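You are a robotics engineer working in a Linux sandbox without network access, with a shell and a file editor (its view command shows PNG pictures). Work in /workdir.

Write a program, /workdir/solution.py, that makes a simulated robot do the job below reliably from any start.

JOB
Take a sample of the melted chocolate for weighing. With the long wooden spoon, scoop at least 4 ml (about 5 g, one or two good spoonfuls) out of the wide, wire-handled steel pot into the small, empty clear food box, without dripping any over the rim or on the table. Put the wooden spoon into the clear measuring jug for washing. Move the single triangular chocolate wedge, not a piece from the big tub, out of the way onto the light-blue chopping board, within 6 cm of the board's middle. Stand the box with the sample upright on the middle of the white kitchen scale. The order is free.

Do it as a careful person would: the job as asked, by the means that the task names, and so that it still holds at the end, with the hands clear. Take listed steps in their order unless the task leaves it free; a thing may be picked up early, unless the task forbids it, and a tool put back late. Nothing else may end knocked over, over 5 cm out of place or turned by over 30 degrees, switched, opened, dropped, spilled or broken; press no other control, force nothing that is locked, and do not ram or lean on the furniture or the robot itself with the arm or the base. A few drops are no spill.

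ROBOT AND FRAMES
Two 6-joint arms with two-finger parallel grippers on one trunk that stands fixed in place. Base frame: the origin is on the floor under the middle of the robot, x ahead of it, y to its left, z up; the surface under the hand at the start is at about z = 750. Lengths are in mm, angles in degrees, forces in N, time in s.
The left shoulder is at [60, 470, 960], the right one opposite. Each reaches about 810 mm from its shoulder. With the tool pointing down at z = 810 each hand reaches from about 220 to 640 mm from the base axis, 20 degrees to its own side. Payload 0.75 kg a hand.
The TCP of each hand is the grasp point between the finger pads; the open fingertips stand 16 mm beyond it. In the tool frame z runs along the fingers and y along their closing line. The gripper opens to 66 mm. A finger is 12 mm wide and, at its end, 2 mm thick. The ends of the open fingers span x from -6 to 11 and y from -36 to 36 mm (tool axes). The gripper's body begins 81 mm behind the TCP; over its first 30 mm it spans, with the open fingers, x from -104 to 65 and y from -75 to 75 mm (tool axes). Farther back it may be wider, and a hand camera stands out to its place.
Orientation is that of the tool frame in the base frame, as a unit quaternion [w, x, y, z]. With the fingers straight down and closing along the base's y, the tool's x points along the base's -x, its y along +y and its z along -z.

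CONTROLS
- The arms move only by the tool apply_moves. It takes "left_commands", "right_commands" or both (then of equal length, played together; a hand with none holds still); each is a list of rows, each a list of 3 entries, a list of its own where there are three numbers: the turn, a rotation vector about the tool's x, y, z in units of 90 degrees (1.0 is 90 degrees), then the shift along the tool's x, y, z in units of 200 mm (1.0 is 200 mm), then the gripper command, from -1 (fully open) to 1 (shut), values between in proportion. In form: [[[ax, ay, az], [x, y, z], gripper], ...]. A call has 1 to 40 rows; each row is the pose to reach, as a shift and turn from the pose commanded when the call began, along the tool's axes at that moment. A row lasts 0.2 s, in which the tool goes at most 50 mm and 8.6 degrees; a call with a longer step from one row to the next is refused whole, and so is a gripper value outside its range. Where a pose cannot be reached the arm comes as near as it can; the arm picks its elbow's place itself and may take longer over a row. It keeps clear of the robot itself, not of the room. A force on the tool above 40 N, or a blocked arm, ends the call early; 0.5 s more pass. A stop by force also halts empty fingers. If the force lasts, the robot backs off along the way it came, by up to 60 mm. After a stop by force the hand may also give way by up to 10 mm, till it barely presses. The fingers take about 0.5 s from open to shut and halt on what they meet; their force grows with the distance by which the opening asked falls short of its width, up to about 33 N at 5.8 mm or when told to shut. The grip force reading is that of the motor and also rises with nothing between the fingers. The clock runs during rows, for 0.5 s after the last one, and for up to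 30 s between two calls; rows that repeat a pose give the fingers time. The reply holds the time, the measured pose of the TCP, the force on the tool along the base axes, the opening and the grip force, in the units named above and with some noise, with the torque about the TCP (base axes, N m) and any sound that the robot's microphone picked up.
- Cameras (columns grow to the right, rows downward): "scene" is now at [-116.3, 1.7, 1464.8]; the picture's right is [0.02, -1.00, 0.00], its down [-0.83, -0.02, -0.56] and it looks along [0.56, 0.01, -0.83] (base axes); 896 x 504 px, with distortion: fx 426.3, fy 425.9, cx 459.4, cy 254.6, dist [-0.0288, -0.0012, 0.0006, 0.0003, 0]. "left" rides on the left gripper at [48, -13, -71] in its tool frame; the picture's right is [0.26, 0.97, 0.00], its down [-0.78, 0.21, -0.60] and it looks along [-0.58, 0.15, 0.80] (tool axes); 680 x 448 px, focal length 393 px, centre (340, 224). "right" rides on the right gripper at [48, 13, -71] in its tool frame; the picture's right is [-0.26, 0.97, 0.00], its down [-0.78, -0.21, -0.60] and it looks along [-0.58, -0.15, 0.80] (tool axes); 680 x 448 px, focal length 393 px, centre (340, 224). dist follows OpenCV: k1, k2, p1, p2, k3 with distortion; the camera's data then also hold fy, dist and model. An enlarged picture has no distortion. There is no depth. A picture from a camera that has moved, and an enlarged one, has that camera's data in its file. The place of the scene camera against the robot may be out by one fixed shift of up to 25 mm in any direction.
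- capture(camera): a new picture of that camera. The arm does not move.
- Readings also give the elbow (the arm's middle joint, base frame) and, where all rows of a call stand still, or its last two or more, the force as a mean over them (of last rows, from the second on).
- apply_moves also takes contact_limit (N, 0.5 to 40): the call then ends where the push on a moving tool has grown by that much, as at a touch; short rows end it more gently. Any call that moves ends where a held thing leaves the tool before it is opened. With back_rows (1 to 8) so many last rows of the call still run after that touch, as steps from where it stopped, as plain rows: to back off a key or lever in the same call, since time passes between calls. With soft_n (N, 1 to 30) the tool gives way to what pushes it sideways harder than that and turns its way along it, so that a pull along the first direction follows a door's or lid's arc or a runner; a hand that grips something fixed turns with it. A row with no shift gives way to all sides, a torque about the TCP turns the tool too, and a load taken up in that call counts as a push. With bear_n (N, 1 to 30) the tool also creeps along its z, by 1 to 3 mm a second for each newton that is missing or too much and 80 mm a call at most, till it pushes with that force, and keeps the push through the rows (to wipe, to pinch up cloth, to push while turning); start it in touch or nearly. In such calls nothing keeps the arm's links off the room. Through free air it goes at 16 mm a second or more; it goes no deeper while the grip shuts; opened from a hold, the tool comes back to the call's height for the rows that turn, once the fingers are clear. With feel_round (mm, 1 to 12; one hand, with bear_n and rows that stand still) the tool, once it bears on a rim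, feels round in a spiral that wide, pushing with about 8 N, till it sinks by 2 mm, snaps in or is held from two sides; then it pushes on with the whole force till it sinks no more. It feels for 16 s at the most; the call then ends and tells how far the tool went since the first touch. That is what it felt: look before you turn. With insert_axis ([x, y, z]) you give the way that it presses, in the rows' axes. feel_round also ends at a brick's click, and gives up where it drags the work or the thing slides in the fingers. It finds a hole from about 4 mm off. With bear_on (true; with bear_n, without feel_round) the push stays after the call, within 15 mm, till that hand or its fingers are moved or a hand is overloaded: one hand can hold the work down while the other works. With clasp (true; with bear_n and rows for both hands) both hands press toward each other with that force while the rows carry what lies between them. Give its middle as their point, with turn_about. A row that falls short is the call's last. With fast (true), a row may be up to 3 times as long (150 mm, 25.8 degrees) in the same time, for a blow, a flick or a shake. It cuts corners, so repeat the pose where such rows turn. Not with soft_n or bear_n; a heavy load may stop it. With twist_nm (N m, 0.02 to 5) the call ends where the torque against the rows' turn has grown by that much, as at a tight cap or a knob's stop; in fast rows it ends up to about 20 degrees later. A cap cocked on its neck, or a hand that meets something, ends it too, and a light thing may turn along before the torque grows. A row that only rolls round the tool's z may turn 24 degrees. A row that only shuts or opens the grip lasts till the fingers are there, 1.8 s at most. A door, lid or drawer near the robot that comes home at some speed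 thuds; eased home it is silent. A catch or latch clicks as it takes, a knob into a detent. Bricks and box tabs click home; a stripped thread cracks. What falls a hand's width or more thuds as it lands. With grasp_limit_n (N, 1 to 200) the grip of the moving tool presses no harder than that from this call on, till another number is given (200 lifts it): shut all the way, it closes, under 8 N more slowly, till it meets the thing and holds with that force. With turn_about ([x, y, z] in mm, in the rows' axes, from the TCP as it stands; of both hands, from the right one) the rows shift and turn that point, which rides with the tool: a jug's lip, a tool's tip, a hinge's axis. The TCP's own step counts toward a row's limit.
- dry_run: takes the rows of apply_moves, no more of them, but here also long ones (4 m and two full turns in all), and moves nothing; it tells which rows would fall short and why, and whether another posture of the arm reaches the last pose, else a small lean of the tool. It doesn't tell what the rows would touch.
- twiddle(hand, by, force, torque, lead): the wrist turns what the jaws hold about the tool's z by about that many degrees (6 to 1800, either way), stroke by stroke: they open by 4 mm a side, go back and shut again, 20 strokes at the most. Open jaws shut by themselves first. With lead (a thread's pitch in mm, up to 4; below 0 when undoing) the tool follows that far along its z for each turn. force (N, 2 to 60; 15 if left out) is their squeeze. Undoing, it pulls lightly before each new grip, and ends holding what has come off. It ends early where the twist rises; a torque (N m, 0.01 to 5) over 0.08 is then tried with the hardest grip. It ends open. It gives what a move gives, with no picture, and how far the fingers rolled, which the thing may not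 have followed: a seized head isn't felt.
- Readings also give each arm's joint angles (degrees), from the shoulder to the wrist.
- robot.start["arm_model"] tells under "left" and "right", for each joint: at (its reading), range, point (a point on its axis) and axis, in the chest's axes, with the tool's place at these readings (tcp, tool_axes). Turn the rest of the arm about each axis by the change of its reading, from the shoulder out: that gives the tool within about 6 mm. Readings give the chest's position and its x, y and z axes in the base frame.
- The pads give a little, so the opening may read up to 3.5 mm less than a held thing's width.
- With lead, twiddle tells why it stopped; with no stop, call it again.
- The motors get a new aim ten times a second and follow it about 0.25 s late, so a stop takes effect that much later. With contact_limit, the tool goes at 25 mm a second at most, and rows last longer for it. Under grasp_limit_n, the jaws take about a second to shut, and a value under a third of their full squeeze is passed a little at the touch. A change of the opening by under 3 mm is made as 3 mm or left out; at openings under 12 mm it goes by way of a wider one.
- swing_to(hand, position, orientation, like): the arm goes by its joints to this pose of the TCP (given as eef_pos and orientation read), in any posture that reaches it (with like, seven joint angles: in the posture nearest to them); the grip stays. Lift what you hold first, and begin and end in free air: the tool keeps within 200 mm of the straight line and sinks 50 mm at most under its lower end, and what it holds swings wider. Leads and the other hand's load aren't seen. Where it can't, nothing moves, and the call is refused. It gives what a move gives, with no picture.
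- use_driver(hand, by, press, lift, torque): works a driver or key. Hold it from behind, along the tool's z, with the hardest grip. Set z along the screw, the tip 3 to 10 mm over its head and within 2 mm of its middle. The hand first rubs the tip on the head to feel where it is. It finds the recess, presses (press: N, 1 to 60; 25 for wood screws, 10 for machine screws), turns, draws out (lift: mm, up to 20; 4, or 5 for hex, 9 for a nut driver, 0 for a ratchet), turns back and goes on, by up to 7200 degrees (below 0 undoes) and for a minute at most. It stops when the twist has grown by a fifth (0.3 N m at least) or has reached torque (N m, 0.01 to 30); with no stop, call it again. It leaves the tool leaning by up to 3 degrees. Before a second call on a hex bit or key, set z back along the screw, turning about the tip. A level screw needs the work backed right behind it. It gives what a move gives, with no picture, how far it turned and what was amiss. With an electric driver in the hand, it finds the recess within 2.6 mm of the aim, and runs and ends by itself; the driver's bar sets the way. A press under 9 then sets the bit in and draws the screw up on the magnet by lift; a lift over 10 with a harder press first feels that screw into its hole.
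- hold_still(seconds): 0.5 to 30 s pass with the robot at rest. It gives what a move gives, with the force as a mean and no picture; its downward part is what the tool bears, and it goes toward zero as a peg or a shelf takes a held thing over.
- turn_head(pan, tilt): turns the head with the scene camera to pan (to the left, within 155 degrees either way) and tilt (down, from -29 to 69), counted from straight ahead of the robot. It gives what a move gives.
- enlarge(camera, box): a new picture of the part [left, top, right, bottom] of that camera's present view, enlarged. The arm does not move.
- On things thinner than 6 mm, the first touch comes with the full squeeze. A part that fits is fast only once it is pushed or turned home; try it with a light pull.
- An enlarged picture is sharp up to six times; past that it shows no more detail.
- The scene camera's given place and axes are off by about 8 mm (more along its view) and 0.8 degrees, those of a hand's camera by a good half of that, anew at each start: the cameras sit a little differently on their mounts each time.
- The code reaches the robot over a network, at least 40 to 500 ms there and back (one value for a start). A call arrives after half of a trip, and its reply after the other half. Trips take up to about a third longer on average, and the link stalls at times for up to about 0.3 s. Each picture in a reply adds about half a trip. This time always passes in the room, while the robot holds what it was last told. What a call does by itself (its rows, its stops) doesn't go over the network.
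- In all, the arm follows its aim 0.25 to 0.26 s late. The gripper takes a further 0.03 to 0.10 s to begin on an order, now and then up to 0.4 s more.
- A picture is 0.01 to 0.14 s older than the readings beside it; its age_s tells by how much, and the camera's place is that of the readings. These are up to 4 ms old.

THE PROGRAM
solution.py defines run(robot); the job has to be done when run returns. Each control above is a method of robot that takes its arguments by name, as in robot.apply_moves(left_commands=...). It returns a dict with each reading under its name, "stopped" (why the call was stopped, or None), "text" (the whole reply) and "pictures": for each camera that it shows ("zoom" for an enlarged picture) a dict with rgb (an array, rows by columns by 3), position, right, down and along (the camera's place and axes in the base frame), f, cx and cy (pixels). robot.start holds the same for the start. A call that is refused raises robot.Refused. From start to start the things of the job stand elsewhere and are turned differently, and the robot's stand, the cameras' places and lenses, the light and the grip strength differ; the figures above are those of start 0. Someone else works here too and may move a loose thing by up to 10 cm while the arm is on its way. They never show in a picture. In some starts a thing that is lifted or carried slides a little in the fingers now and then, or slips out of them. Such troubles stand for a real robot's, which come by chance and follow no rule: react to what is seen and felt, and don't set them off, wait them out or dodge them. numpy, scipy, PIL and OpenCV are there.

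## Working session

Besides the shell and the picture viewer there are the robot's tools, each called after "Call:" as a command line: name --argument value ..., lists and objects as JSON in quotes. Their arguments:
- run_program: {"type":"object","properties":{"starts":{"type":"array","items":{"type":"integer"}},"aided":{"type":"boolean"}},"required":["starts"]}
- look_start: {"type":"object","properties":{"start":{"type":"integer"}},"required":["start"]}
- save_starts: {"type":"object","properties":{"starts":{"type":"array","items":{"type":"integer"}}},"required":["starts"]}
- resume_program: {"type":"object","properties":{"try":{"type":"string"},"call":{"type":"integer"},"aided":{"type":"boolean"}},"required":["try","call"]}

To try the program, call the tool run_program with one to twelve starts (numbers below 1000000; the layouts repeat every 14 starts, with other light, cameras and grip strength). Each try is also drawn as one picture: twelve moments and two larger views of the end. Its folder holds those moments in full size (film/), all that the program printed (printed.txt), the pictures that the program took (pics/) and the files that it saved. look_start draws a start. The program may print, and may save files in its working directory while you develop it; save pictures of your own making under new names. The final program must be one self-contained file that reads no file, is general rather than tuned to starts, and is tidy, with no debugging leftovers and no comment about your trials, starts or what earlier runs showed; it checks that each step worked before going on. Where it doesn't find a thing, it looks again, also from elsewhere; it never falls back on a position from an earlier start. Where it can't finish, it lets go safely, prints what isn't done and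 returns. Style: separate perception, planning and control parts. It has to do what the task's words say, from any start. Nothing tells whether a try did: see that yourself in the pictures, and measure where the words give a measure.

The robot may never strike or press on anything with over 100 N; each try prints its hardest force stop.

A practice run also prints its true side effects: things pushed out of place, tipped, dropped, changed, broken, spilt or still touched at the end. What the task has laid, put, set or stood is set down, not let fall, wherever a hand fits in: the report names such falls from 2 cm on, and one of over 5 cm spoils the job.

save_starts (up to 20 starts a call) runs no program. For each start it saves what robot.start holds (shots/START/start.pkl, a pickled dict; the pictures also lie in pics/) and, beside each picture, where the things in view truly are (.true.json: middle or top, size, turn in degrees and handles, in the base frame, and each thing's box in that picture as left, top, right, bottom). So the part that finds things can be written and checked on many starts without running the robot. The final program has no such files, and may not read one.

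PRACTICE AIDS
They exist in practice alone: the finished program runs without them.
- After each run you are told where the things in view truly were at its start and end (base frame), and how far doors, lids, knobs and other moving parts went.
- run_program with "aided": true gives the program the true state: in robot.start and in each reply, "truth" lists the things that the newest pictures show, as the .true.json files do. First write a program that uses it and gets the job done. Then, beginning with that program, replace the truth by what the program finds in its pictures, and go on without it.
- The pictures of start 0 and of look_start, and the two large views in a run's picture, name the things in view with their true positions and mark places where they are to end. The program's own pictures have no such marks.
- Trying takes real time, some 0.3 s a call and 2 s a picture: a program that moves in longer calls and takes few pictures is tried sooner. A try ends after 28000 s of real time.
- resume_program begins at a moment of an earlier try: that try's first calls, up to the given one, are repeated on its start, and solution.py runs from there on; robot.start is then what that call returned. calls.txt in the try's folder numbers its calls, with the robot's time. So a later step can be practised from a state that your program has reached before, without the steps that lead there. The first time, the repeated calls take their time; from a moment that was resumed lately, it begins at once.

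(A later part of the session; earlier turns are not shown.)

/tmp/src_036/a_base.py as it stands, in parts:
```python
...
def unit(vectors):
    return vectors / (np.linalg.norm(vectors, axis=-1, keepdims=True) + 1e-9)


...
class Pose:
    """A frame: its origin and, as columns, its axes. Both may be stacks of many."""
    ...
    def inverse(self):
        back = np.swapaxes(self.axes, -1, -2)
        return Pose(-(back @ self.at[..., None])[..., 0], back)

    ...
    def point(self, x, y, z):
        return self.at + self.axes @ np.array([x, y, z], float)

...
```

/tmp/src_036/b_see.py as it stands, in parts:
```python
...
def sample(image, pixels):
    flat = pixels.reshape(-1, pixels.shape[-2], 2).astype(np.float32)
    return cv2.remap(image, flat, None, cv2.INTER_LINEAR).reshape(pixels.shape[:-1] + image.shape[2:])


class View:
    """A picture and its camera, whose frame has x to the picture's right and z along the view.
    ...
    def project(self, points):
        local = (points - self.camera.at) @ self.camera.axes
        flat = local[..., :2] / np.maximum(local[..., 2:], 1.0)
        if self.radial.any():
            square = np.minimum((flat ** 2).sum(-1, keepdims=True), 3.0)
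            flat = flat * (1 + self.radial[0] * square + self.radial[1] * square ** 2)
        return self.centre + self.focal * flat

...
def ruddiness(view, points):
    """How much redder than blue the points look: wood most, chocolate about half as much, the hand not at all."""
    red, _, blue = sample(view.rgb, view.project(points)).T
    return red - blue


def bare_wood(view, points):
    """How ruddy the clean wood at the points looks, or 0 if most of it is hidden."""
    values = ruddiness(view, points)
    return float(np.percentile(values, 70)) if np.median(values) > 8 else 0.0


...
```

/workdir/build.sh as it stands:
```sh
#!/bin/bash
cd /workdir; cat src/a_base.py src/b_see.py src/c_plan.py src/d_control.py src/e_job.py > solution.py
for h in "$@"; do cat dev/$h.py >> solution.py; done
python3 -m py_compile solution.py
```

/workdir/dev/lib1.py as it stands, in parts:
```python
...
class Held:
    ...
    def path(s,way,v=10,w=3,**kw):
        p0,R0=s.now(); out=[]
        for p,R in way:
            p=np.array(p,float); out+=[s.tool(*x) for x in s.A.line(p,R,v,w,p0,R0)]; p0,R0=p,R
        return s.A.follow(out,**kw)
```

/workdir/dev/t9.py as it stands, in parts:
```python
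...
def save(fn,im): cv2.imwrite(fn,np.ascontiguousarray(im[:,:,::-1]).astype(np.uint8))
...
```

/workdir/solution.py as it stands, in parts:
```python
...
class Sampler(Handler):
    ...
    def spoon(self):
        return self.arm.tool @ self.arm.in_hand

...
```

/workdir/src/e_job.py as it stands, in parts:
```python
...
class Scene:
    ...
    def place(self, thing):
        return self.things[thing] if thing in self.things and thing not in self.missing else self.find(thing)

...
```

```bash
cd /workdir && cat dev/hook.py dev/replay.py dev/mont.py; cat runs/035_start56/printed.txt | cut -c1-220 | head -70
```

```text
# ==== development hook ====
import sys, pickle as _pk, time as _tm, traceback as _tb
np.set_printoptions(precision=1, suppress=True, linewidth=220)
class _Log:
    def __init__(s, robot): s._r = robot; s.start = robot.start; s.Refused = robot.Refused; s.truth = {}; s.t = 0; s.n = 0; s.pics = []; s._note(robot.start)
    def _note(s, r):
        for t in r.get('truth', []) or []: s.truth[t['name'] + ('' if 'centre' in t else '_top')] = t
        if 'time_s' in r: s.t = r['time_s']
        s.pics = (s.pics + list((r.get('pictures') or {}).values()))[-2:]
        for l in r.get('text', '').split('\n'):
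            if 'sound' in l or 'heard' in l or 'short' in l: _say('   >>', l[:200], log=s)
    def __getattr__(s, k):
        f = getattr(s._r, k)
        def g(**kw):
            r = f(**kw); s.n += 1; s._note(r); _REC.append((k, kw, _slim(r)))
            sd = 'left' if 'left_commands' in kw or kw.get('hand') == 'left' else 'right'
            if 'time_s' in r: open('log.txt', 'a').write(f"{s.n} {s.t} {k} {sd} rows {len(kw.get(sd + '_commands', []))} {({a: b for a, b in kw.items() if 'commands' not in a and a not in ('position', 'orientation', 'like', 'hand')})} p {r[sd + '_eef_pos']} F {r[sd + '_force']} w {r[sd + '_gripper_width']} {r[sd + '_finger_force']} {r['stopped'] or ''} | {' '.join(l for l in r['text'].splitlines() if not l.startswith(('left', 'right', 'chest', 'head', 'time', 'truth')))[:260]}\n")
            return r
        return g
_L = None; _REC = []; _J = []; _S = []
def _slim(r): return dict(r, pictures={c: {a: b for a, b in p.items() if a != 'rgb'} for c, p in (r.get('pictures') or {}).items()})
def _wrap(cls, name, after, before=None):
    f = getattr(cls, name)
    def g(s, *a, **k):
        b = before(s, *a, **k) if before else None
        r = f(s, *a, **k); after(s, b if before else r, *a, **k); return r
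    setattr(cls, name, g)
def _wrapf(name, after):
    f = globals()[name]
    def g(*a, **k):
        r = f(*a, **k); after(r, *a, **k); return r
    globals()[name] = g
def _say(*a, log=None): l = log or _L; print(f'[{l.n} {l.t:.0f}s]', *a, file=open('say.txt', 'a'))
def _tr(name): t = _L.truth.get(name, {}); return (t.get('centre'), t.get('yaw'), t.get('tilt')) if t else ''
_wrap(Job, '__init__', lambda s, r, *a: _J.append(s))
_wrapf('camera_error', lambda r, *a, **k: _S.append(round(r[1], 2)))
_wrapf('held_spoon', lambda r, *a, **k: _S.extend(f'{x.score:.2f}/{x.seen:.1f}' for x in r))
_wrapf('mount_error', lambda r, v, w: _say('mount', round(r[1], 2), r[0].point(*v.camera.at) - v.camera.at))
_wrapf('spoonful_area', lambda r, *a: _say('SPOONFUL', r))
_wrapf('puddle_area', lambda r, *a: _say('PUDDLE', r))
_wrapf('leaning_spoon_score', lambda r, *a: _say('LEANING', round(r, 2)))
_wrap(Scene, 'align', lambda s, r, arm, thing, *a: _say('align', arm.side, thing.name, _S[-2:], 'tool-read', arm.tool.at - arm.reading.at, to_rotvec(arm.tool.axes @ arm.reading.axes.T)))
_wrap(Scene, 'find', lambda s, r, th, *a, **k: _say('find', th.name, r.at, round(r.yaw), _tr(th.name)))
_wrap(Eyes, 'set_up_side', lambda s, r, *a, **k: _say('side', _S[-2:]))
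_wrap(Arm, 'touch_down', lambda s, r, *a: _say('touch', s.side, s.reading.at, 'tool', s.tool.at))
_wrap(Handler, 'take', lambda s, r, th, *a, **k: _say('took', th.name, 'w', s.arm.width, 'q', s.arm.joints.round(), 'tool in thing', s.arm.in_hand.inverse().at, 'z', s.arm.in_hand.inverse().axes[:, 2].round(2).tolist(), _tr(th.name)))
def _true_pot():
    t = _L.truth['melting pot']; return t['centre'] + turn(2, t['yaw']) @ [0, 37, 0]
def _look(s, b, vessel, *a, **k):
    exp, n = b; now = s.spoon(); tip = lambda p: p.point(SPOON_TIP, 0, 6); rel = attitude(now.yaw).T @ (tip(now) - s.things[vessel].at)
    extra = ''
    if 'wooden spoon' in _L.truth:
        t = _L.truth['wooden spoon']; off = (s.things[POT].at - _true_pot()) * [1, 1, 0]
        extra = f"err {now.point(0, 0, 8) - off - t['centre']} true tilt {t['tilt']}"
    _say('look', vessel.name[-3:], *_S[n:], 'surprise', tip(now) - tip(exp), 'tip', rel, f'pitch {now.pitch:.1f} tilt {np.degrees(np.arccos(now.axes[2, 2])):.0f}', extra, 'hold', s.arm.belief.state[9:].round())
_wrap(Sampler, 'look_at_spoon', _look, lambda s, *a: (s.spoon(), len(_S)))
_wrap(Handler, 'set_down', lambda s, b, t: _say('set down', t.at, 'was', b), lambda s, t: _tr(s.arm.held.name))
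_rec = Job.recover
def _recover(s): _say('TROUBLE', repr(sys.exc_info()[1]), [f.name for f in _tb.extract_tb(sys.exc_info()[2]) if f.name not in ('g', '<lambda>', 'attempt', 'step')], {k[-5:]: _tr(k) for k in ('wooden spoon', 'chocolate wedge', 'food box', 'measuring jug', 'melting pot')}); _rec(s)
Job.recover = _recover
_run = run
def run(robot):
    global _L
    _L = _Log(robot); t0 = _tm.time()
    try: _run(_L)
    except Exception: _tb.print_exc()
    try:
        sc = _J[0].scene; sc.table_views(); sc.eyes.area(sc.things[SCALE].at, (125, 100), 60)
    finally:
        _pk.dump((_slim(robot.start), _REC), open('calls.pkl', 'wb'))
        _say('end', f'{_tm.time() - t0:.0f}s real')
"""usage: replay.py rundir [hooks]; runs the built solution against the recorded replies"""
import sys,pickle,glob,os,numpy as np
from PIL import Image
class Diverged(BaseException): pass
class Replay:
    class Refused(Exception): pass
    def __init__(s,d):
        s.start,s.calls=pickle.load(open(d+'/calls.pkl','rb')); s.files=[f for f in sorted(glob.glob(d+'/pics/*.png')) if not os.path.basename(f).startswith('000')]
        s.k=0; fi=0
        for k,kw,r in s.calls:
            for c,p in r['pictures'].items(): p['file']=s.files[fi]; fi+=1
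    def __getattr__(s,name):
        def g(**kw):
            # pictures keep the sequence in step; extra or missing moves are skipped over
            pic=name in('capture','enlarge')
            while s.k<len(s.calls) and pic and s.calls[s.k][0] not in('capture','enlarge'): s.k+=1
            if s.k>=len(s.calls): raise Diverged('end')
            k,kw0,r=s.calls[s.k]
            if pic:
                if k!=name or kw0['camera']!=kw['camera']: raise Diverged(f'{s.k} {k} {kw0} vs {name} {kw}')
                s.k+=1; return dict(r,pictures={c:dict(p,rgb=np.array(Image.open(p['file']).convert('RGB'))) for c,p in r['pictures'].items()})
            if k in('capture','enlarge'): return next(r for k,_,r in s.calls[s.k::-1] if 'left_eef_pos' in r)
            s.k+=1; return r
        return g
if __name__=='__main__':
    d=os.path.abspath(sys.argv[1]); src=open('/workdir/solution.py').read()+''.join(open(f'/workdir/dev/{h}.py').read() for h in sys.argv[2:])
    os.makedirs('/tmp/rp',exist_ok=True); os.chdir('/tmp/rp'); os.system('rm -f *'); g={'__name__':'x'}
    import types; m=types.ModuleType('x'); sys.modules['x']=m; exec(compile(src,'solution.py','exec'),m.__dict__)
    try: m.run(Replay(d))
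    except Diverged as e: print('diverged',e)
    print(open('say.txt').read())
import sys
from PIL import Image
# usage: mont.py out cols cellw files...
out=sys.argv[1]; cols=int(sys.argv[2]); w=int(sys.argv[3]); fs=sys.argv[4:]
ims=[Image.open(f).convert('RGB') for f in fs]
ims=[i.resize((w,int(i.height*w/i.width))) if i.width>=i.height else i.resize((int(i.width*w/i.height),w)) for i in ims]
from PIL import ImageDraw
rows=[ims[i:i+cols] for i in range(0,len(ims),cols)]
H=sum(max(i.height for i in r) for r in rows); W=max(sum(i.width for i in r) for r in rows)
m=Image.new('RGB',(W,H)); y=0;k=0
d=ImageDraw.Draw(m)
for r in rows:
    x=0
    for i in r:
        m.paste(i,(x,y)); d.text((x+3,y+3),fs[k].split('/')[-1],fill=(255,255,0)); x+=i.width;k+=1
    y+=max(i.height for i in r)
m.save(out)
Trouble: the wooden spoon has been moved
The job is done.
```

```bash
cd /workdir/runs/036_start70/pics && python3 /workdir/dev/mont.py /tmp/m.png 3 520 089_zoom.png 107_zoom.png 124_zoom.png 142_zoom.png 159_zoom.png 175_zoom.png 192_zoom.png 209_zoom.png 225_zoom.png; python3 /workdir/dev/mont.py /tmp/m2.png 3 520 090_zoom.png 108_zoom.png 126_zoom.png 143_zoom.png 160_zoom.png 176_zoom.png 193_zoom.png 210_zoom.png 226_zoom.png; grep -n "SPOONFUL\|look\|took" /workdir/runs/035_start56/say.txt | cut -c1-230
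```

```text
8:[21 40s] took chocolate wedge w 48.1 q [ 44.  19. 130. -61.  18. 102.] tool in thing [-5.1 -7.1 21.6] z [0.47, -0.03, -0.88] ([382.0, 243.0, 779.0], -90.0, 0)
25:[74 140s] took wooden spoon w 11.2 q [ 53.  28. 117. -32.  46.  76.] tool in thing [-44.    2.6  17.5] z [0.28, -0.25, -0.93] ([369.0, -235.0, 758.0], 0.0, 1)
26:[79 148s] look pot 1.11/0.8 1.17/0.7 surprise [ 1.4 -4.1 -0.9] tip [ 33.9  -5.7 149.9] pitch 8.6 tilt 11 err [-1.9 -0.3  0.2] true tilt 8 hold [ 0. -0.  0. -7.  0.  1.]
27:[82 152s] look pot 1.19/0.4 1.12/0.7 surprise [ 1.2 -0.3  1.1] tip [32.8 -2.  68.7] pitch 35.4 tilt 35 err [-1.8  0.1 -0.1] true tilt 36 hold [ 1. -0.  0. -6.  0.  1.]
28:[86 160s] look pot 1.19/0.5 0.89/0.7 surprise [-1.7  6.1 -6.3] tip [43.2  5.3 65.2] pitch 4.1 tilt 10 err [-1.4  3.5  1.9] true tilt 11 hold [  3.  -0.   2. -14.   2.   2.]
29:[91 171s] look pot 1.17/0.3 1.15/0.7 surprise [ 1.4 -5.1 -5.9] tip [39.8 -3.7 83.7] pitch 3.3 tilt 4 err [-3.1  2.6  0.3] true tilt 5 hold [  2.  -0.   2. -16.   4.   2.]
30:[91 171s] SPOONFUL 1182
31:[94 175s] look pot 1.22/0.3 1.13/0.7 surprise [ 2.5 -2.9 -2. ] tip [ 36.8  -4.2 112.4] pitch 8.9 tilt 9 err [-1.8  1.4 -0.4] true tilt 10 hold [  2.  -0.   2. -16.   5.   3.]
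32:[97 181s] look pot 1.32/0.3 1.02/0.7 surprise [-0.1 -3.1 -1. ] tip [28.1 -1.9 74.2] pitch 36.1 tilt 36 err [-1.5  0.2 -0. ] true tilt 37 hold [  2.  -0.   2. -16.   5.   3.]
33:[101 190s] look pot 1.07/0.4 1.02/0.7 surprise [ 1.  -1.4  2.2] tip [41.6 -2.6 74.4] pitch 2.0 tilt 3 err [-1.   0.6  0.5] true tilt 2 hold [  1.  -0.   2. -16.   5.   3.]
34:[106 199s] look pot 1.06/0.4 1.18/0.7 surprise [0.8 0.3 0.3] tip [40.1 -1.7 88.3] pitch 1.4 tilt 1 err [-1.3  0.9  0. ] true tilt 4 hold [  1.  -0.   2. -17.   5.   3.]
35:[106 199s] SPOONFUL 1692
36:[109 204s] look pot 1.12/0.3 1.10/0.7 surprise [ 0.3 -0.4 -0. ] tip [ 36.6   1.6 122. ] pitch 7.6 tilt 8 err [-1.9  0.5  0.8] true tilt 8 hold [  1.  -0.   2. -17.   5.   3.]
37:[112 210s] look pot 1.38/0.3 1.01/0.7 surprise [ 0.2 -2.2  0.2] tip [29.1 -1.8 72.9] pitch 35.9 tilt 36 err [-2.7 -0.7  1.2] true tilt 36 hold [  1.  -0.   2. -17.   5.   3.]
38:[116 219s] look pot 1.09/0.4 0.99/0.7 surprise [-0.6  0.5 -0.3] tip [42.6 -0.  74.1] pitch 2.0 tilt 3 err [-1.  -0.5  0.3] true tilt 2 hold [  1.  -0.   2. -17.   5.   3.]
39:[121 228s] look pot 1.09/0.4 1.16/0.7 surprise [ 0.7  1.5 -0.4] tip [42.6  0.3 90.5] pitch 1.3 tilt 1 err [-0.1  0.5  0. ] true tilt 4 hold [  1.  -0.   2. -17.   6.   3.]
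40:[121 228s] SPOONFUL 1984
41:[124 235s] look box 1.05/0.3 1.02/0.6 surprise [ 0.9 -1.3 -1.6] tip [ 29.3  10.3 104. ] pitch 1.6 tilt 2 err [-0.8 -0.6  1.2] true tilt 4 hold [  1.   0.   2. -18.   6.   3.]
42:[130 256s] look box 1.16/0.3 1.13/0.6 surprise [-0.4 -0.6 -0.6] tip [28.5 10.9 91.7] pitch 1.5 tilt 2 err [-0.5 -0.2  1.5] true tilt 5 hold [  1.   0.   2. -19.   6.   3.]
44:[136 270s] look jug 1.28/0.7 surprise [-4.4  7.  -1.4] tip [ 45.1   9.2 178.7] pitch 7.4 tilt 7 err [-5.5  3.2  0. ] true tilt 10 hold [  0.   0.   2. -19.   5.   3.]
45:[139 276s] look jug 1.23/0.6 surprise [5.8 2.8 1.2] tip [ 11.5  -1.6 162.6] pitch 65.5 tilt 66 err [-4.4  1.8 -2.5] true tilt 66 hold [  0.  -0.   2. -19.   5.   3.]
54:[163 324s] took food box w 6.0 q [  50.   33.   95.    3.   50. -132.] tool in thing [  3.  -42.   45.7] z [0.0, 0.0, -1.0] ([350.0, 76.0, 780.0], 176.0, 0)
```

View /tmp/m.png

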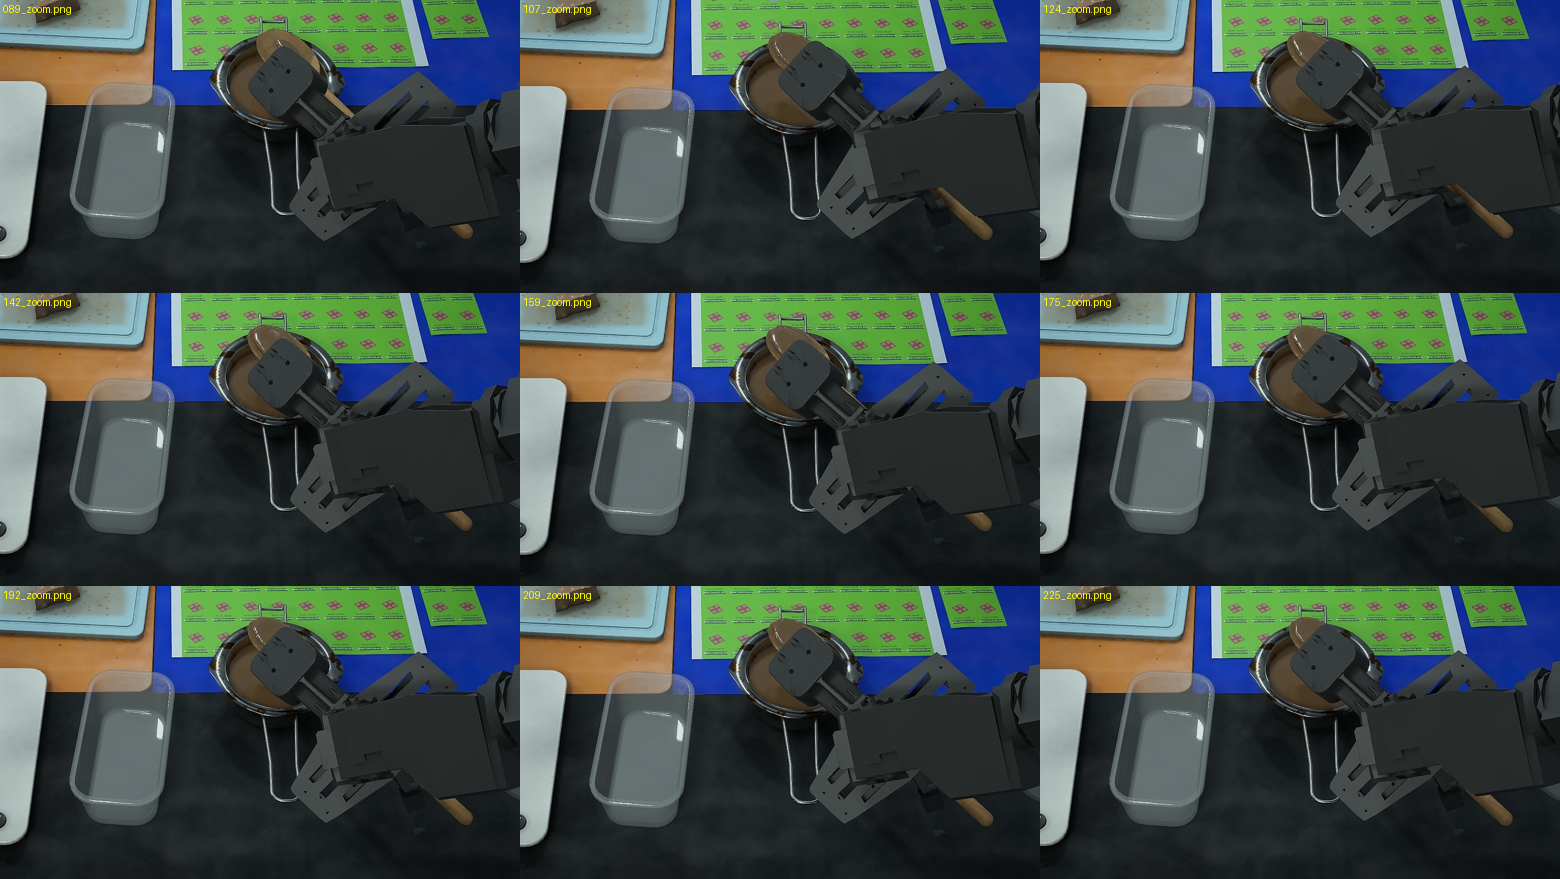

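View /tmp/m2.png

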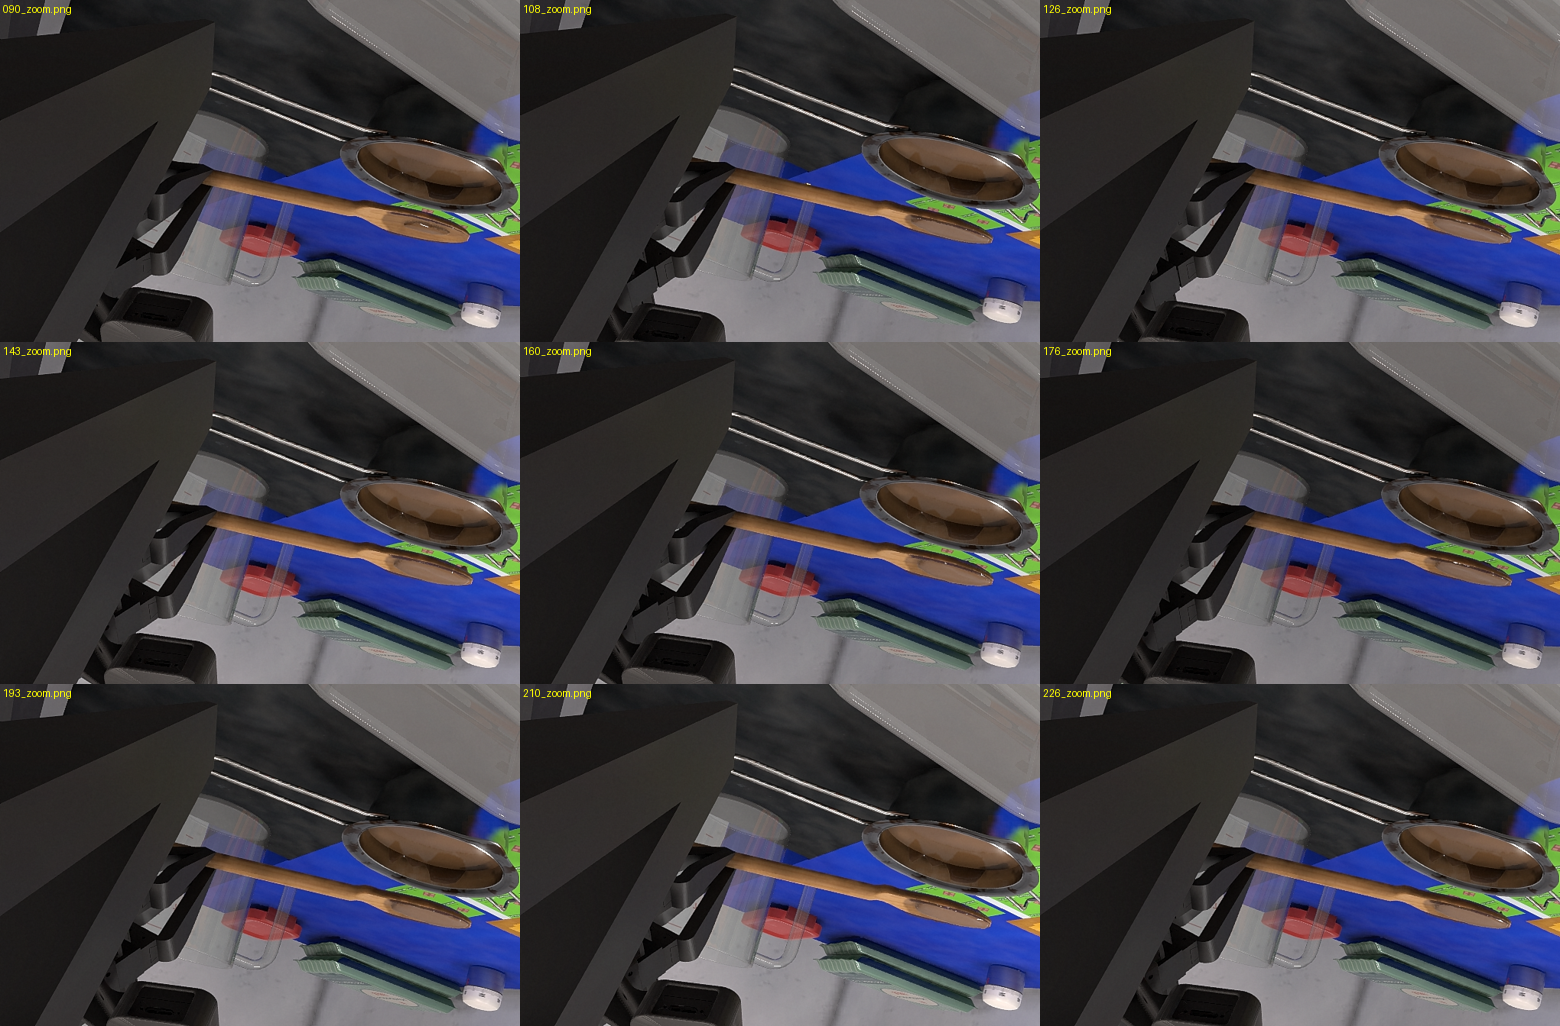

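```bash
cd /workdir && cat > dev/both.py <<'E'

_sa = spoonful_area
def spoonful_area(above, side, spoon, wood):
    r = _sa(above, side, spoon, wood)
    import os
    os.makedirs('/tmp/full', exist_ok=True)
    tag = os.environ.get('TAG', 'x')
    def pack(v): return dict(rgb=v.rgb.astype(np.uint8), at=v.camera.at, axes=v.camera.axes, focal=v.focal, centre=v.centre, radial=v.radial, clear=v.clear > 0.5)
    _pk.dump(dict(above=pack(above), side=pack(side), at=spoon.at, axes=spoon.axes, wood=wood, area=r, dips=_J[0].sampler.dips), open(f'/tmp/full/{tag}_{_J[0].sampler.dips}.pkl', 'wb'))
    return r
E
export OMP_NUM_THREADS=1
sed -i "s#os.makedirs('/tmp/rp',exist_ok=True); os.chdir('/tmp/rp')#wd='/tmp/rp'+os.environ.get('TAG',''); os.makedirs(wd,exist_ok=True); os.chdir(wd)#" dev/replay.py
cp solution.py /tmp/keep.py
ls -d runs/035_start* | xargs -P2 -I{} sh -c 'TAG=$(basename {}) timeout 500 python3 dev/replay.py {} hook both 2>&1 | grep "SPOONFUL\|diverged\|Error" | sed "s#^#{} #"'; ls /tmp/full; for d in runs/0[23]*; do [ -f $d/say.txt ] && grep -H SPOONFUL $d/say.txt | awk '{printf "%s ", $NF} END{if(NR>1)print "  '$d'"; else if (NR) print ""}'; done | grep runs
```

```text
runs/035_start55 [78 152s] SPOONFUL 2058
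runs/035_start54 [73 137s] SPOONFUL 1847
runs/035_start57 [79 161s] SPOONFUL 2066
runs/035_start56 [91 171s] SPOONFUL 1182
runs/035_start56 [106 199s] SPOONFUL 1692
runs/035_start56 [121 228s] SPOONFUL 1984
runs/035_start58 [73 124s] SPOONFUL 1826
runs/035_start59 [74 116s] SPOONFUL 2202
runs/035_start60 [72 126s] SPOONFUL 1916
runs/035_start61 [72 126s] SPOONFUL 2023
runs/035_start62 [75 135s] SPOONFUL 1899
runs/035_start64 [75 130s] SPOONFUL 1946
runs/035_start63 [105 219s] SPOONFUL 1858
runs/035_start65 [75 128s] SPOONFUL 2014
035_start54_1.pkl
035_start55_1.pkl
035_start56_1.pkl
035_start56_2.pkl
035_start56_3.pkl
035_start57_1.pkl
035_start58_1.pkl
035_start59_1.pkl
035_start60_1.pkl
035_start61_1.pkl
035_start62_1.pkl
035_start63_1.pkl
035_start64_1.pkl
035_start65_1.pkl
4 0 1929   runs/027_start36
208 11 0 21 1290 1168 1734 1864   runs/028_start36
3 1906   runs/029_start36
69 60 80 79 82 71 100 119 124 119   runs/029_start38
1526 674 699 643 584 316 403 375   runs/030_start38
0 0 10 0 10 0 120 358   runs/034_start36
1182 1692 1984   runs/035_start56
```

```bash
cd /workdir && cat > dev/tfull.py <<'E'
import sys,glob,pickle,numpy as np,cv2
from PIL import Image,ImageDraw
sys.path.insert(0,'/workdir'); import solution as S
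def view(d):
    v=S.View.__new__(S.View); v.rgb=d['rgb'].astype(np.float32); v.camera=S.Pose(d['at'],d['axes']); v.focal=d['focal']; v.centre=d['centre']; v.radial=d['radial']; v.clear=d['clear'].astype(np.float32); v.fields={}; return v
def load(f):
    d=pickle.load(open(f,'rb')); return view(d['above']),view(d['side']),S.Pose(d['at'],d['axes']),d['wood'],d['area']
if __name__=='__main__':
    rows=[]
    for f in sorted(sum((glob.glob(a) for a in sys.argv[1:]),[])):
        a,s,sp,wood,area=load(f)
        x,y=np.meshgrid(np.arange(20,160,.5),np.arange(-32,32,.5)); pts=sp.place(np.dstack([x,y,np.full(x.shape,8.0)]))
        ims=[S.sample(v.rgb,v.project(pts)).clip(0,255).astype(np.uint8) for v in (a,s)]
        side=S.spoonful_area(a,s,sp,0); now=S.spoonful_area(a,s,sp,wood)
        hid=(S.ruddiness(a,sp.place(S.BOWL_SPOTS))<8).mean()
        eye=sp.inverse().point(*s.camera.at)-[S.SPOON_BOWL,0,8]; el=np.degrees(np.arcsin(S.unit(eye)[2]))
        im=Image.fromarray(np.hstack(ims)); ImageDraw.Draw(im).text((2,2),f"{f.split('/')[-1][:-4]} was {area} now {now} side {side} hid {hid:.2f} el {el:.0f}",fill=(255,255,0)); rows.append(np.array(im))
        print(f.split('/')[-1],'was',area,'now',now,'side',side,'hid',round(hid,2),'el',round(el),'wood',round(wood),'neck',round(S.bare_wood(s,sp.place(S.NECK_SPOTS))),np.percentile(S.ruddiness(s,sp.place(S.BOWL_SPOTS)),[10,30,50,70,90]).round())
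    while len(rows)%3: rows.append(rows[0]*0)
    Image.fromarray(np.vstack([np.hstack(rows[i:i+3]) for i in range(0,len(rows),3)])).save('/tmp/m.png')
E
python3 dev/tfull.py '/tmp/full/035*'
```

```text
035_start54_1.pkl was 1847 now 1847 side 1922 hid 0.0 el 17 wood 73 neck 76 [19. 27. 29. 35. 74.]
035_start55_1.pkl was 2058 now 2058 side 2116 hid 0.01 el 16 wood 54 neck 59 [ 7.  9. 12. 22. 47.]
035_start56_1.pkl was 1182 now 1182 side 1182 hid 0.73 el 14 wood 81 neck 67 [20. 28. 35. 48. 63.]
035_start56_2.pkl was 1692 now 1692 side 1692 hid 0.52 el 16 wood 81 neck 68 [15. 21. 26. 37. 65.]
035_start56_3.pkl was 1984 now 1984 side 1984 hid 0.5 el 16 wood 81 neck 60 [15. 18. 21. 26. 58.]
035_start57_1.pkl was 2066 now 2066 side 2216 hid 0.0 el 17 wood 66 neck 86 [13. 16. 27. 34. 52.]
035_start58_1.pkl was 1826 now 1826 side 1955 hid 0.0 el 19 wood 68 neck 49 [ 6.  8. 14. 22. 47.]
035_start59_1.pkl was 2202 now 2202 side 2270 hid 0.0 el 15 wood 77 neck 75 [19. 25. 27. 30. 40.]
035_start60_1.pkl was 1916 now 1916 side 2000 hid 0.0 el 18 wood 71 neck 69 [15. 18. 24. 31. 66.]
035_start61_1.pkl was 2023 now 2023 side 2042 hid 0.01 el 18 wood 63 neck 64 [16. 18. 21. 28. 59.]
035_start62_1.pkl was 1899 now 1899 side 2061 hid 0.0 el 17 wood 70 neck 77 [19. 24. 26. 33. 73.]
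035_start63_1.pkl was 1858 now 1858 side 1923 hid 0.0 el 16 wood 72 neck 66 [14. 17. 22. 30. 64.]
035_start64_1.pkl was 1946 now 1946 side 2001 hid 0.0 el 17 wood 70 neck 77 [24. 26. 28. 34. 73.]
035_start65_1.pkl was 2014 now 2014 side 2135 hid 0.0 el 17 wood 72 neck 81 [25. 30. 32. 36. 52.]
```

View /tmp/m.png

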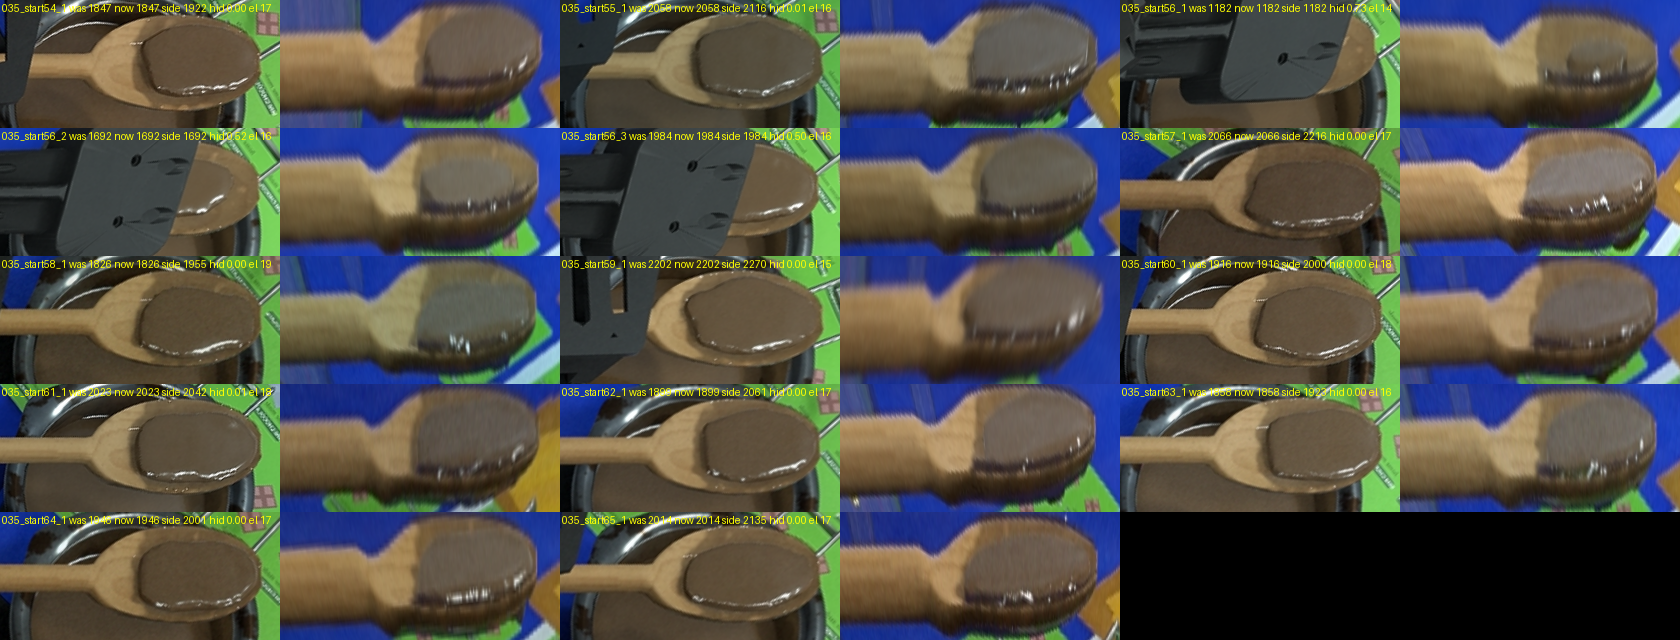

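```bash
cd /workdir && ./build.sh hook && tail -3 solution.py
```

```text
    finally:
        _pk.dump((_slim(robot.start), _REC), open('calls.pkl', 'wb'))
        _say('end', f'{_tm.time() - t0:.0f}s real')
```

Call:
run_program --starts '[70,84,98,112]' --aided true

```text
start 70: the program ran to its end; ended at 395 s after 217 calls; force stops 0; side effects: none; picture: runs/037_start70/film.png
truly, at the start (base frame, mm): wooden spoon middle [370.0, -230.0, 758.0], turned 0.0 degrees; melting pot middle [399.0, -84.0, 784.0], turned -91.0 degrees; food box middle [350.0, 72.0, 780.0], turned 175.0 degrees; measuring jug middle [366.0, -355.0, 822.0], turned 0.0 degrees; chocolate wedge middle [381.0, 243.0, 779.0], turned -90.0 degrees; chopping board top [607.0, 163.0, 758.0], turned -93.0 degrees; kitchen scale pan top [378.0, 250.0, 768.0], turned -90.0 degrees; kitchen scale tare button middle [274.0, 195.0, 769.0], slid to -0.0 (shut 0.0, open 2.0); kitchen scale middle [360.0, 250.0, 759.0], turned -90.0 degrees
truly, at the end (base frame, mm): wooden spoon middle [336.0, -390.0, 879.0], turned 70.0 degrees; melting pot middle [399.0, -84.0, 784.0], turned -91.0 degrees; food box middle [382.0, 252.0, 798.0], turned 180.0 degrees; measuring jug middle [366.0, -355.0, 822.0], turned 0.0 degrees; chocolate wedge middle [603.0, 161.0, 769.0], turned -91.0 degrees; chopping board top [607.0, 163.0, 758.0], turned -94.0 degrees; kitchen scale pan top [378.0, 250.0, 768.0], turned -90.0 degrees; kitchen scale middle [360.0, 250.0, 759.0], turned -90.0 degrees; kitchen scale tare button middle [274.0, 195.0, 769.0], slid to -0.0 (shut 0.0, open 2.0); filled mould middle [589.0, 475.0, 753.0], turned 2.0 degrees
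truly, parts that move: kitchen scale tare button slides from 0 (shut) to 2 (open) mm: -0 at the start, -0 to -0 on the way, -0 at the end; gas knob turns from 0 (shut) to 170 (open) degrees: 0 at the start, 0 to 0 on the way, 0 at the end; cartridge lever slides from 0 (shut) to 34 (open) mm: 34 at the start, 34 to 34 on the way, 34 at the end; cartridge cover turns from 0 (shut) to 100 (open) degrees: -0 at the start, -0 to -0 on the way, -0 at the end
The job is done.

start 84: the program ran to its end; ended at 252 s after 146 calls; force stops 0; side effects: none; picture: runs/037_start84/film.png
truly, at the start (base frame, mm): wooden spoon middle [370.0, -230.0, 758.0], turned 0.0 degrees; melting pot middle [399.0, -84.0, 784.0], turned -90.0 degrees; food box middle [350.0, 72.0, 780.0], turned 175.0 degrees; measuring jug middle [366.0, -355.0, 822.0], turned 0.0 degrees; chocolate wedge middle [381.0, 243.0, 779.0], turned -90.0 degrees; chopping board top [607.0, 163.0, 758.0], turned -93.0 degrees; kitchen scale pan top [378.0, 250.0, 768.0], turned -90.0 degrees; kitchen scale tare button middle [274.0, 195.0, 769.0], slid to -0.0 (shut 0.0, open 2.0); kitchen scale middle [360.0, 250.0, 759.0], turned -90.0 degrees
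truly, at the end (base frame, mm): wooden spoon middle [336.0, -390.0, 879.0], turned 70.0 degrees; melting pot middle [399.0, -84.0, 784.0], turned -90.0 degrees; food box middle [377.0, 256.0, 798.0], turned -179.0 degrees; measuring jug middle [366.0, -355.0, 822.0], turned 0.0 degrees; chocolate wedge middle [598.0, 165.0, 769.0], turned -90.0 degrees; chopping board top [607.0, 163.0, 758.0], turned -93.0 degrees; kitchen scale pan top [378.0, 250.0, 768.0], turned -90.0 degrees; kitchen scale middle [360.0, 250.0, 759.0], turned -90.0 degrees; kitchen scale tare button middle [274.0, 195.0, 769.0], slid to -0.0 (shut 0.0, open 2.0); filled mould middle [589.0, 475.0, 753.0], turned 2.0 degrees
truly, parts that move: kitchen scale tare button slides from 0 (shut) to 2 (open) mm: -0 at the start, -0 to -0 on the way, -0 at the end; gas knob turns from 0 (shut) to 170 (open) degrees: 0 at the start, 0 to 0 on the way, 0 at the end; cartridge lever slides from 0 (shut) to 34 (open) mm: 34 at the start, 34 to 34 on the way, 34 at the end; cartridge cover turns from 0 (shut) to 100 (open) degrees: -0 at the start, -0 to -0 on the way, -0 at the end
The job is done.

start 98: the program ran to its end; ended at 288 s after 161 calls; force stops 0; side effects: none; picture: runs/037_start98/film.png
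truly, at the start (base frame, mm): wooden spoon middle [370.0, -230.0, 758.0], turned 0.0 degrees; melting pot middle [399.0, -84.0, 784.0], turned -91.0 degrees; food box middle [350.0, 72.0, 780.0], turned 175.0 degrees; measuring jug middle [366.0, -355.0, 822.0], turned 0.0 degrees; chocolate wedge middle [381.0, 243.0, 779.0], turned -90.0 degrees; chopping board top [607.0, 163.0, 758.0], turned -93.0 degrees; kitchen scale pan top [378.0, 250.0, 768.0], turned -90.0 degrees; kitchen scale tare button middle [274.0, 195.0, 769.0], slid to -0.0 (shut 0.0, open 2.0); kitchen scale middle [360.0, 250.0, 759.0], turned -90.0 degrees; chopping board middle [608.0, 175.0, 754.0], turned -93.0 degrees
truly, at the end (base frame, mm): wooden spoon middle [337.0, -391.0, 879.0], turned 61.0 degrees; melting pot middle [399.0, -84.0, 784.0], turned -91.0 degrees; food box middle [384.0, 255.0, 798.0], turned -180.0 degrees; measuring jug middle [366.0, -355.0, 822.0], turned 0.0 degrees; chocolate wedge middle [599.0, 162.0, 769.0], turned -90.0 degrees; chopping board top [607.0, 163.0, 758.0], turned -93.0 degrees; kitchen scale pan top [378.0, 250.0, 768.0], turned -90.0 degrees; kitchen scale middle [360.0, 250.0, 759.0], turned -90.0 degrees; kitchen scale tare button middle [274.0, 195.0, 769.0], slid to -0.0 (shut 0.0, open 2.0); filled mould middle [589.0, 475.0, 753.0], turned 2.0 degrees
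truly, parts that move: kitchen scale tare button slides from 0 (shut) to 2 (open) mm: -0 at the start, -0 to -0 on the way, -0 at the end; gas knob turns from 0 (shut) to 170 (open) degrees: 0 at the start, 0 to 0 on the way, 0 at the end; cartridge lever slides from 0 (shut) to 34 (open) mm: 34 at the start, 34 to 34 on the way, 34 at the end; cartridge cover turns from 0 (shut) to 100 (open) degrees: -0 at the start, -0 to -0 on the way, -0 at the end
Trouble: the wooden spoon has been moved
The job is done.

start 112: the program ran to its end; ended at 271 s after 145 calls; force stops 0; side effects: none; picture: runs/037_start112/film.png
truly, at the start (base frame, mm): wooden spoon middle [370.0, -230.0, 758.0], turned 0.0 degrees; melting pot middle [399.0, -84.0, 784.0], turned -90.0 degrees; food box middle [350.0, 72.0, 780.0], turned 175.0 degrees; measuring jug middle [366.0, -355.0, 822.0], turned 0.0 degrees; chocolate wedge middle [381.0, 243.0, 779.0], turned -90.0 degrees; chopping board top [607.0, 163.0, 758.0], turned -93.0 degrees; kitchen scale pan top [378.0, 250.0, 768.0], turned -90.0 degrees; kitchen scale tare button middle [274.0, 195.0, 769.0], slid to -0.0 (shut 0.0, open 2.0); kitchen scale middle [360.0, 250.0, 759.0], turned -90.0 degrees
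truly, at the end (base frame, mm): wooden spoon middle [338.0, -391.0, 879.0], turned 63.0 degrees; melting pot middle [399.0, -84.0, 784.0], turned -90.0 degrees; food box middle [378.0, 259.0, 798.0], turned 180.0 degrees; measuring jug middle [366.0, -355.0, 822.0], turned 0.0 degrees; chocolate wedge middle [595.0, 162.0, 769.0], turned -96.0 degrees; chopping board top [605.0, 164.0, 758.0], turned -94.0 degrees; kitchen scale pan top [378.0, 250.0, 768.0], turned -90.0 degrees; kitchen scale middle [360.0, 250.0, 759.0], turned -90.0 degrees; kitchen scale tare button middle [274.0, 195.0, 769.0], slid to -0.0 (shut 0.0, open 2.0); filled mould middle [589.0, 475.0, 753.0], turned 2.0 degrees
truly, parts that move: kitchen scale tare button slides from 0 (shut) to 2 (open) mm: -0 at the start, -0 to -0 on the way, -0 at the end; gas knob turns from 0 (shut) to 170 (open) degrees: 0 at the start, 0 to 0 on the way, 0 at the end; cartridge lever slides from 0 (shut) to 34 (open) mm: 34 at the start, 34 to 34 on the way, 34 at the end; cartridge cover turns from 0 (shut) to 100 (open) degrees: -0 at the start, -0 to -0 on the way, -0 at the end
The job is done.
```

```bash
cd /workdir && ./build.sh && export OMP_NUM_THREADS=1 && ls -d runs/037_start* | xargs -P2 -I{} sh -c 'TAG=$(basename {}) timeout 560 python3 dev/replay.py {} hook both 2>&1 | grep "diverged\|Error" | sed "s#^#{} #"'; python3 dev/tfull.py '/tmp/full/037*'; grep -h "took wooden\|look pot\|SPOONFUL\|PUDDLE" runs/037_start84/say.txt runs/037_start112/say.txt | cut -c1-200
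```

```text
037_start112_1.pkl was 1312 now 1312 side 1718 hid 0.0 el 14 wood 90 neck 84 [26. 33. 36. 44. 81.]
037_start112_2.pkl was 1790 now 1790 side 1790 hid 0.57 el 15 wood 90 neck 76 [25. 30. 34. 38. 74.]
037_start70_1.pkl was 787 now 787 side 787 hid 0.5 el 12 wood 70 neck 105 [41. 52. 67. 83. 98.]
037_start70_2.pkl was 1745 now 1745 side 1745 hid 0.44 el 16 wood 70 neck 97 [38. 45. 47. 49. 92.]
037_start70_3.pkl was 567 now 567 side 567 hid 0.5 el 18 wood 70 neck 99 [38. 52. 54. 55. 95.]
037_start70_4.pkl was 1423 now 1423 side 1423 hid 0.54 el 16 wood 70 neck 105 [42. 50. 52. 55. 99.]
037_start70_5.pkl was 771 now 771 side 771 hid 0.5 el 18 wood 70 neck 94 [36. 47. 50. 53. 90.]
037_start70_6.pkl was 654 now 654 side 654 hid 0.52 el 17 wood 70 neck 91 [34. 47. 48. 50. 87.]
037_start70_7.pkl was 1477 now 1477 side 1477 hid 0.56 el 16 wood 70 neck 89 [36. 41. 44. 47. 84.]
037_start84_1.pkl was 1698 now 1698 side 1698 hid 0.18 el 15 wood 67 neck 62 [11. 19. 26. 34. 60.]
037_start84_2.pkl was 1946 now 1946 side 1946 hid 0.61 el 16 wood 67 neck 63 [ 9. 17. 20. 29. 61.]
037_start98_1.pkl was 1332 now 1332 side 1332 hid 0.67 el 14 wood 71 neck 60 [16. 24. 29. 41. 54.]
037_start98_2.pkl was 1969 now 1969 side 1969 hid 0.6 el 16 wood 71 neck 60 [15. 19. 21. 27. 55.]
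[57 92s] took wooden spoon w 10.9 q [ 49.  28. 114. -21.  48.  63.] tool in thing [-41.8   2.6  17.4] z [0.14, -0.26, -0.96] ([370.0, -234.0, 758.0], 1.0, 1)
[62 101s] look pot 1.10/0.8 1.12/0.9 surprise [ 3.   0.7 -1.2] tip [ 35.9  -4.5 145.5] pitch 9.2 tilt 13 err [1.  0.4 1.3] true tilt 10 hold [-1. -0.  0. -9.  0.  0.]
[65 105s] look pot 1.20/0.6 0.97/0.9 surprise [-0.7  0.7 -0.5] tip [28.1 -0.7 66.2] pitch 36.1 tilt 36 err [ 1.6 -0.5 -1.2] true tilt 37 hold [-2. -0.  1. -9. -0. -0.]
[69 113s] look pot 1.10/0.8 1.10/0.8 surprise [-1.5 -1.6 -5.3] tip [39.  -2.8 64.8] pitch 3.8 tilt 10 err [ 1.7 -0.4 -0.4] true tilt 9 hold [ -0.  -0.   1. -16.   1.   0.]
[74 121s] look pot 1.01/0.5 1.15/0.8 surprise [ 0.1 -0.2 -0. ] tip [40.1  0.1 87.3] pitch 1.9 tilt 3 err [ 0.9 -0.2  0.3] true tilt 3 hold [ -0.  -0.   1. -19.   2.   1.]
[74 121s] SPOONFUL 1698
[77 124s] look pot 1.05/0.4 1.12/0.8 surprise [ 0.7 -0.8  0.3] tip [ 38.6  -2.2 124.5] pitch 7.4 tilt 7 err [ 0.6 -0.2  0.6] true tilt 9 hold [ -0.  -0.   1. -19.   2.   1.]
[80 128s] look pot 1.28/0.5 1.05/0.8 surprise [1.9 0.  1.2] tip [30.3  1.7 71.8] pitch 35.7 tilt 36 err [-0.1 -0.1 -0.4] true tilt 36 hold [  0.  -0.   1. -18.   2.   1.]
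[84 136s] look pot 1.12/0.4 1.03/0.7 surprise [-0.4 -1.6  2.1] tip [40.7  1.1 77.4] pitch 1.3 tilt 2 err [ 0.5 -1.2  0.6] true tilt 2 hold [  0.  -0.   1. -18.   1.   1.]
[89 143s] look pot 1.11/0.4 1.15/0.7 surprise [-0.4 -0.1  0.5] tip [38.8 -0.5 90.3] pitch 1.5 tilt 1 err [ 0.1 -1.5  0.1] true tilt 4 hold [  0.  -0.   1. -19.   1.   1.]
[89 143s] SPOONFUL 1946
[100 174s] PUDDLE 1354.0
[57 98s] took wooden spoon w 10.9 q [ 50.  28. 113. -22.  48.  65.] tool in thing [-41.8   2.6  17.4] z [0.14, -0.26, -0.96] ([370.0, -235.0, 758.0], 0.0, 0)
[62 107s] look pot 1.13/0.8 1.07/0.9 surprise [  9.4  -9.6 -36.2] tip [ 32.9 -10.4 111.8] pitch 19.2 tilt 20 err [ 0.5 -0.2  0.9] true tilt 19 hold [-4. -0.  2. -7. 10.  1.]
[65 111s] look pot 1.18/0.7 1.05/0.9 surprise [ 0.4 -0.9 -0.4] tip [29.4  0.9 68.2] pitch 36.1 tilt 36 err [ 0.4 -0.1 -0.1] true tilt 37 hold [-4. -0.  2. -7. 10.  1.]
[69 119s] look pot 1.05/0.8 1.08/0.8 surprise [-1.1 -0.9 -8.6] tip [39.2 -1.  60.4] pitch 4.4 tilt 11 err [ 0.9 -1.5 -1.3] true tilt 11 hold [ -0.  -0.   3. -15.  12.   2.]
[74 127s] look pot 0.93/0.6 1.13/0.8 surprise [-0.   0.7 -0.8] tip [42.   0.6 87. ] pitch 2.2 tilt 3 err [ 1.4 -0.9 -0.2] true tilt 3 hold [ -0.  -0.   3. -17.  13.   2.]
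[74 127s] SPOONFUL 1312
[77 131s] look pot 1.06/0.3 1.09/0.7 surprise [ 1.  -1.6  2.3] tip [ 37.3   0.2 125.6] pitch 7.0 tilt 7 err [-0.7  0.3 -0.1] true tilt 8 hold [ -0.  -0.   3. -17.  13.   2.]
[80 137s] look pot 1.07/0.4 1.01/0.8 surprise [ 0.5 -0.3  1. ] tip [31.3 -0.8 73.7] pitch 35.7 tilt 36 err [-2.2  2.2  0.6] true tilt 37 hold [  0.  -0.   3. -17.  13.   2.]
[84 146s] look pot 1.07/0.4 1.01/0.7 surprise [-1.  -2.1 -0. ] tip [40.7 -0.8 72. ] pitch 2.3 tilt 3 err [-0.8 -0.8  0.1] true tilt 2 hold [  0.  -0.   2. -17.  13.   2.]
[89 155s] look pot 0.91/0.4 1.16/0.7 surprise [ 2.5 -2.9 -1.1] tip [41.4 -4.7 88.5] pitch 1.6 tilt 2 err [-0.1 -2.4 -0.4] true tilt 3 hold [  0.  -0.   3. -17.  13.   2.]
[89 155s] SPOONFUL 1790
[100 188s] PUDDLE 1440.5
```

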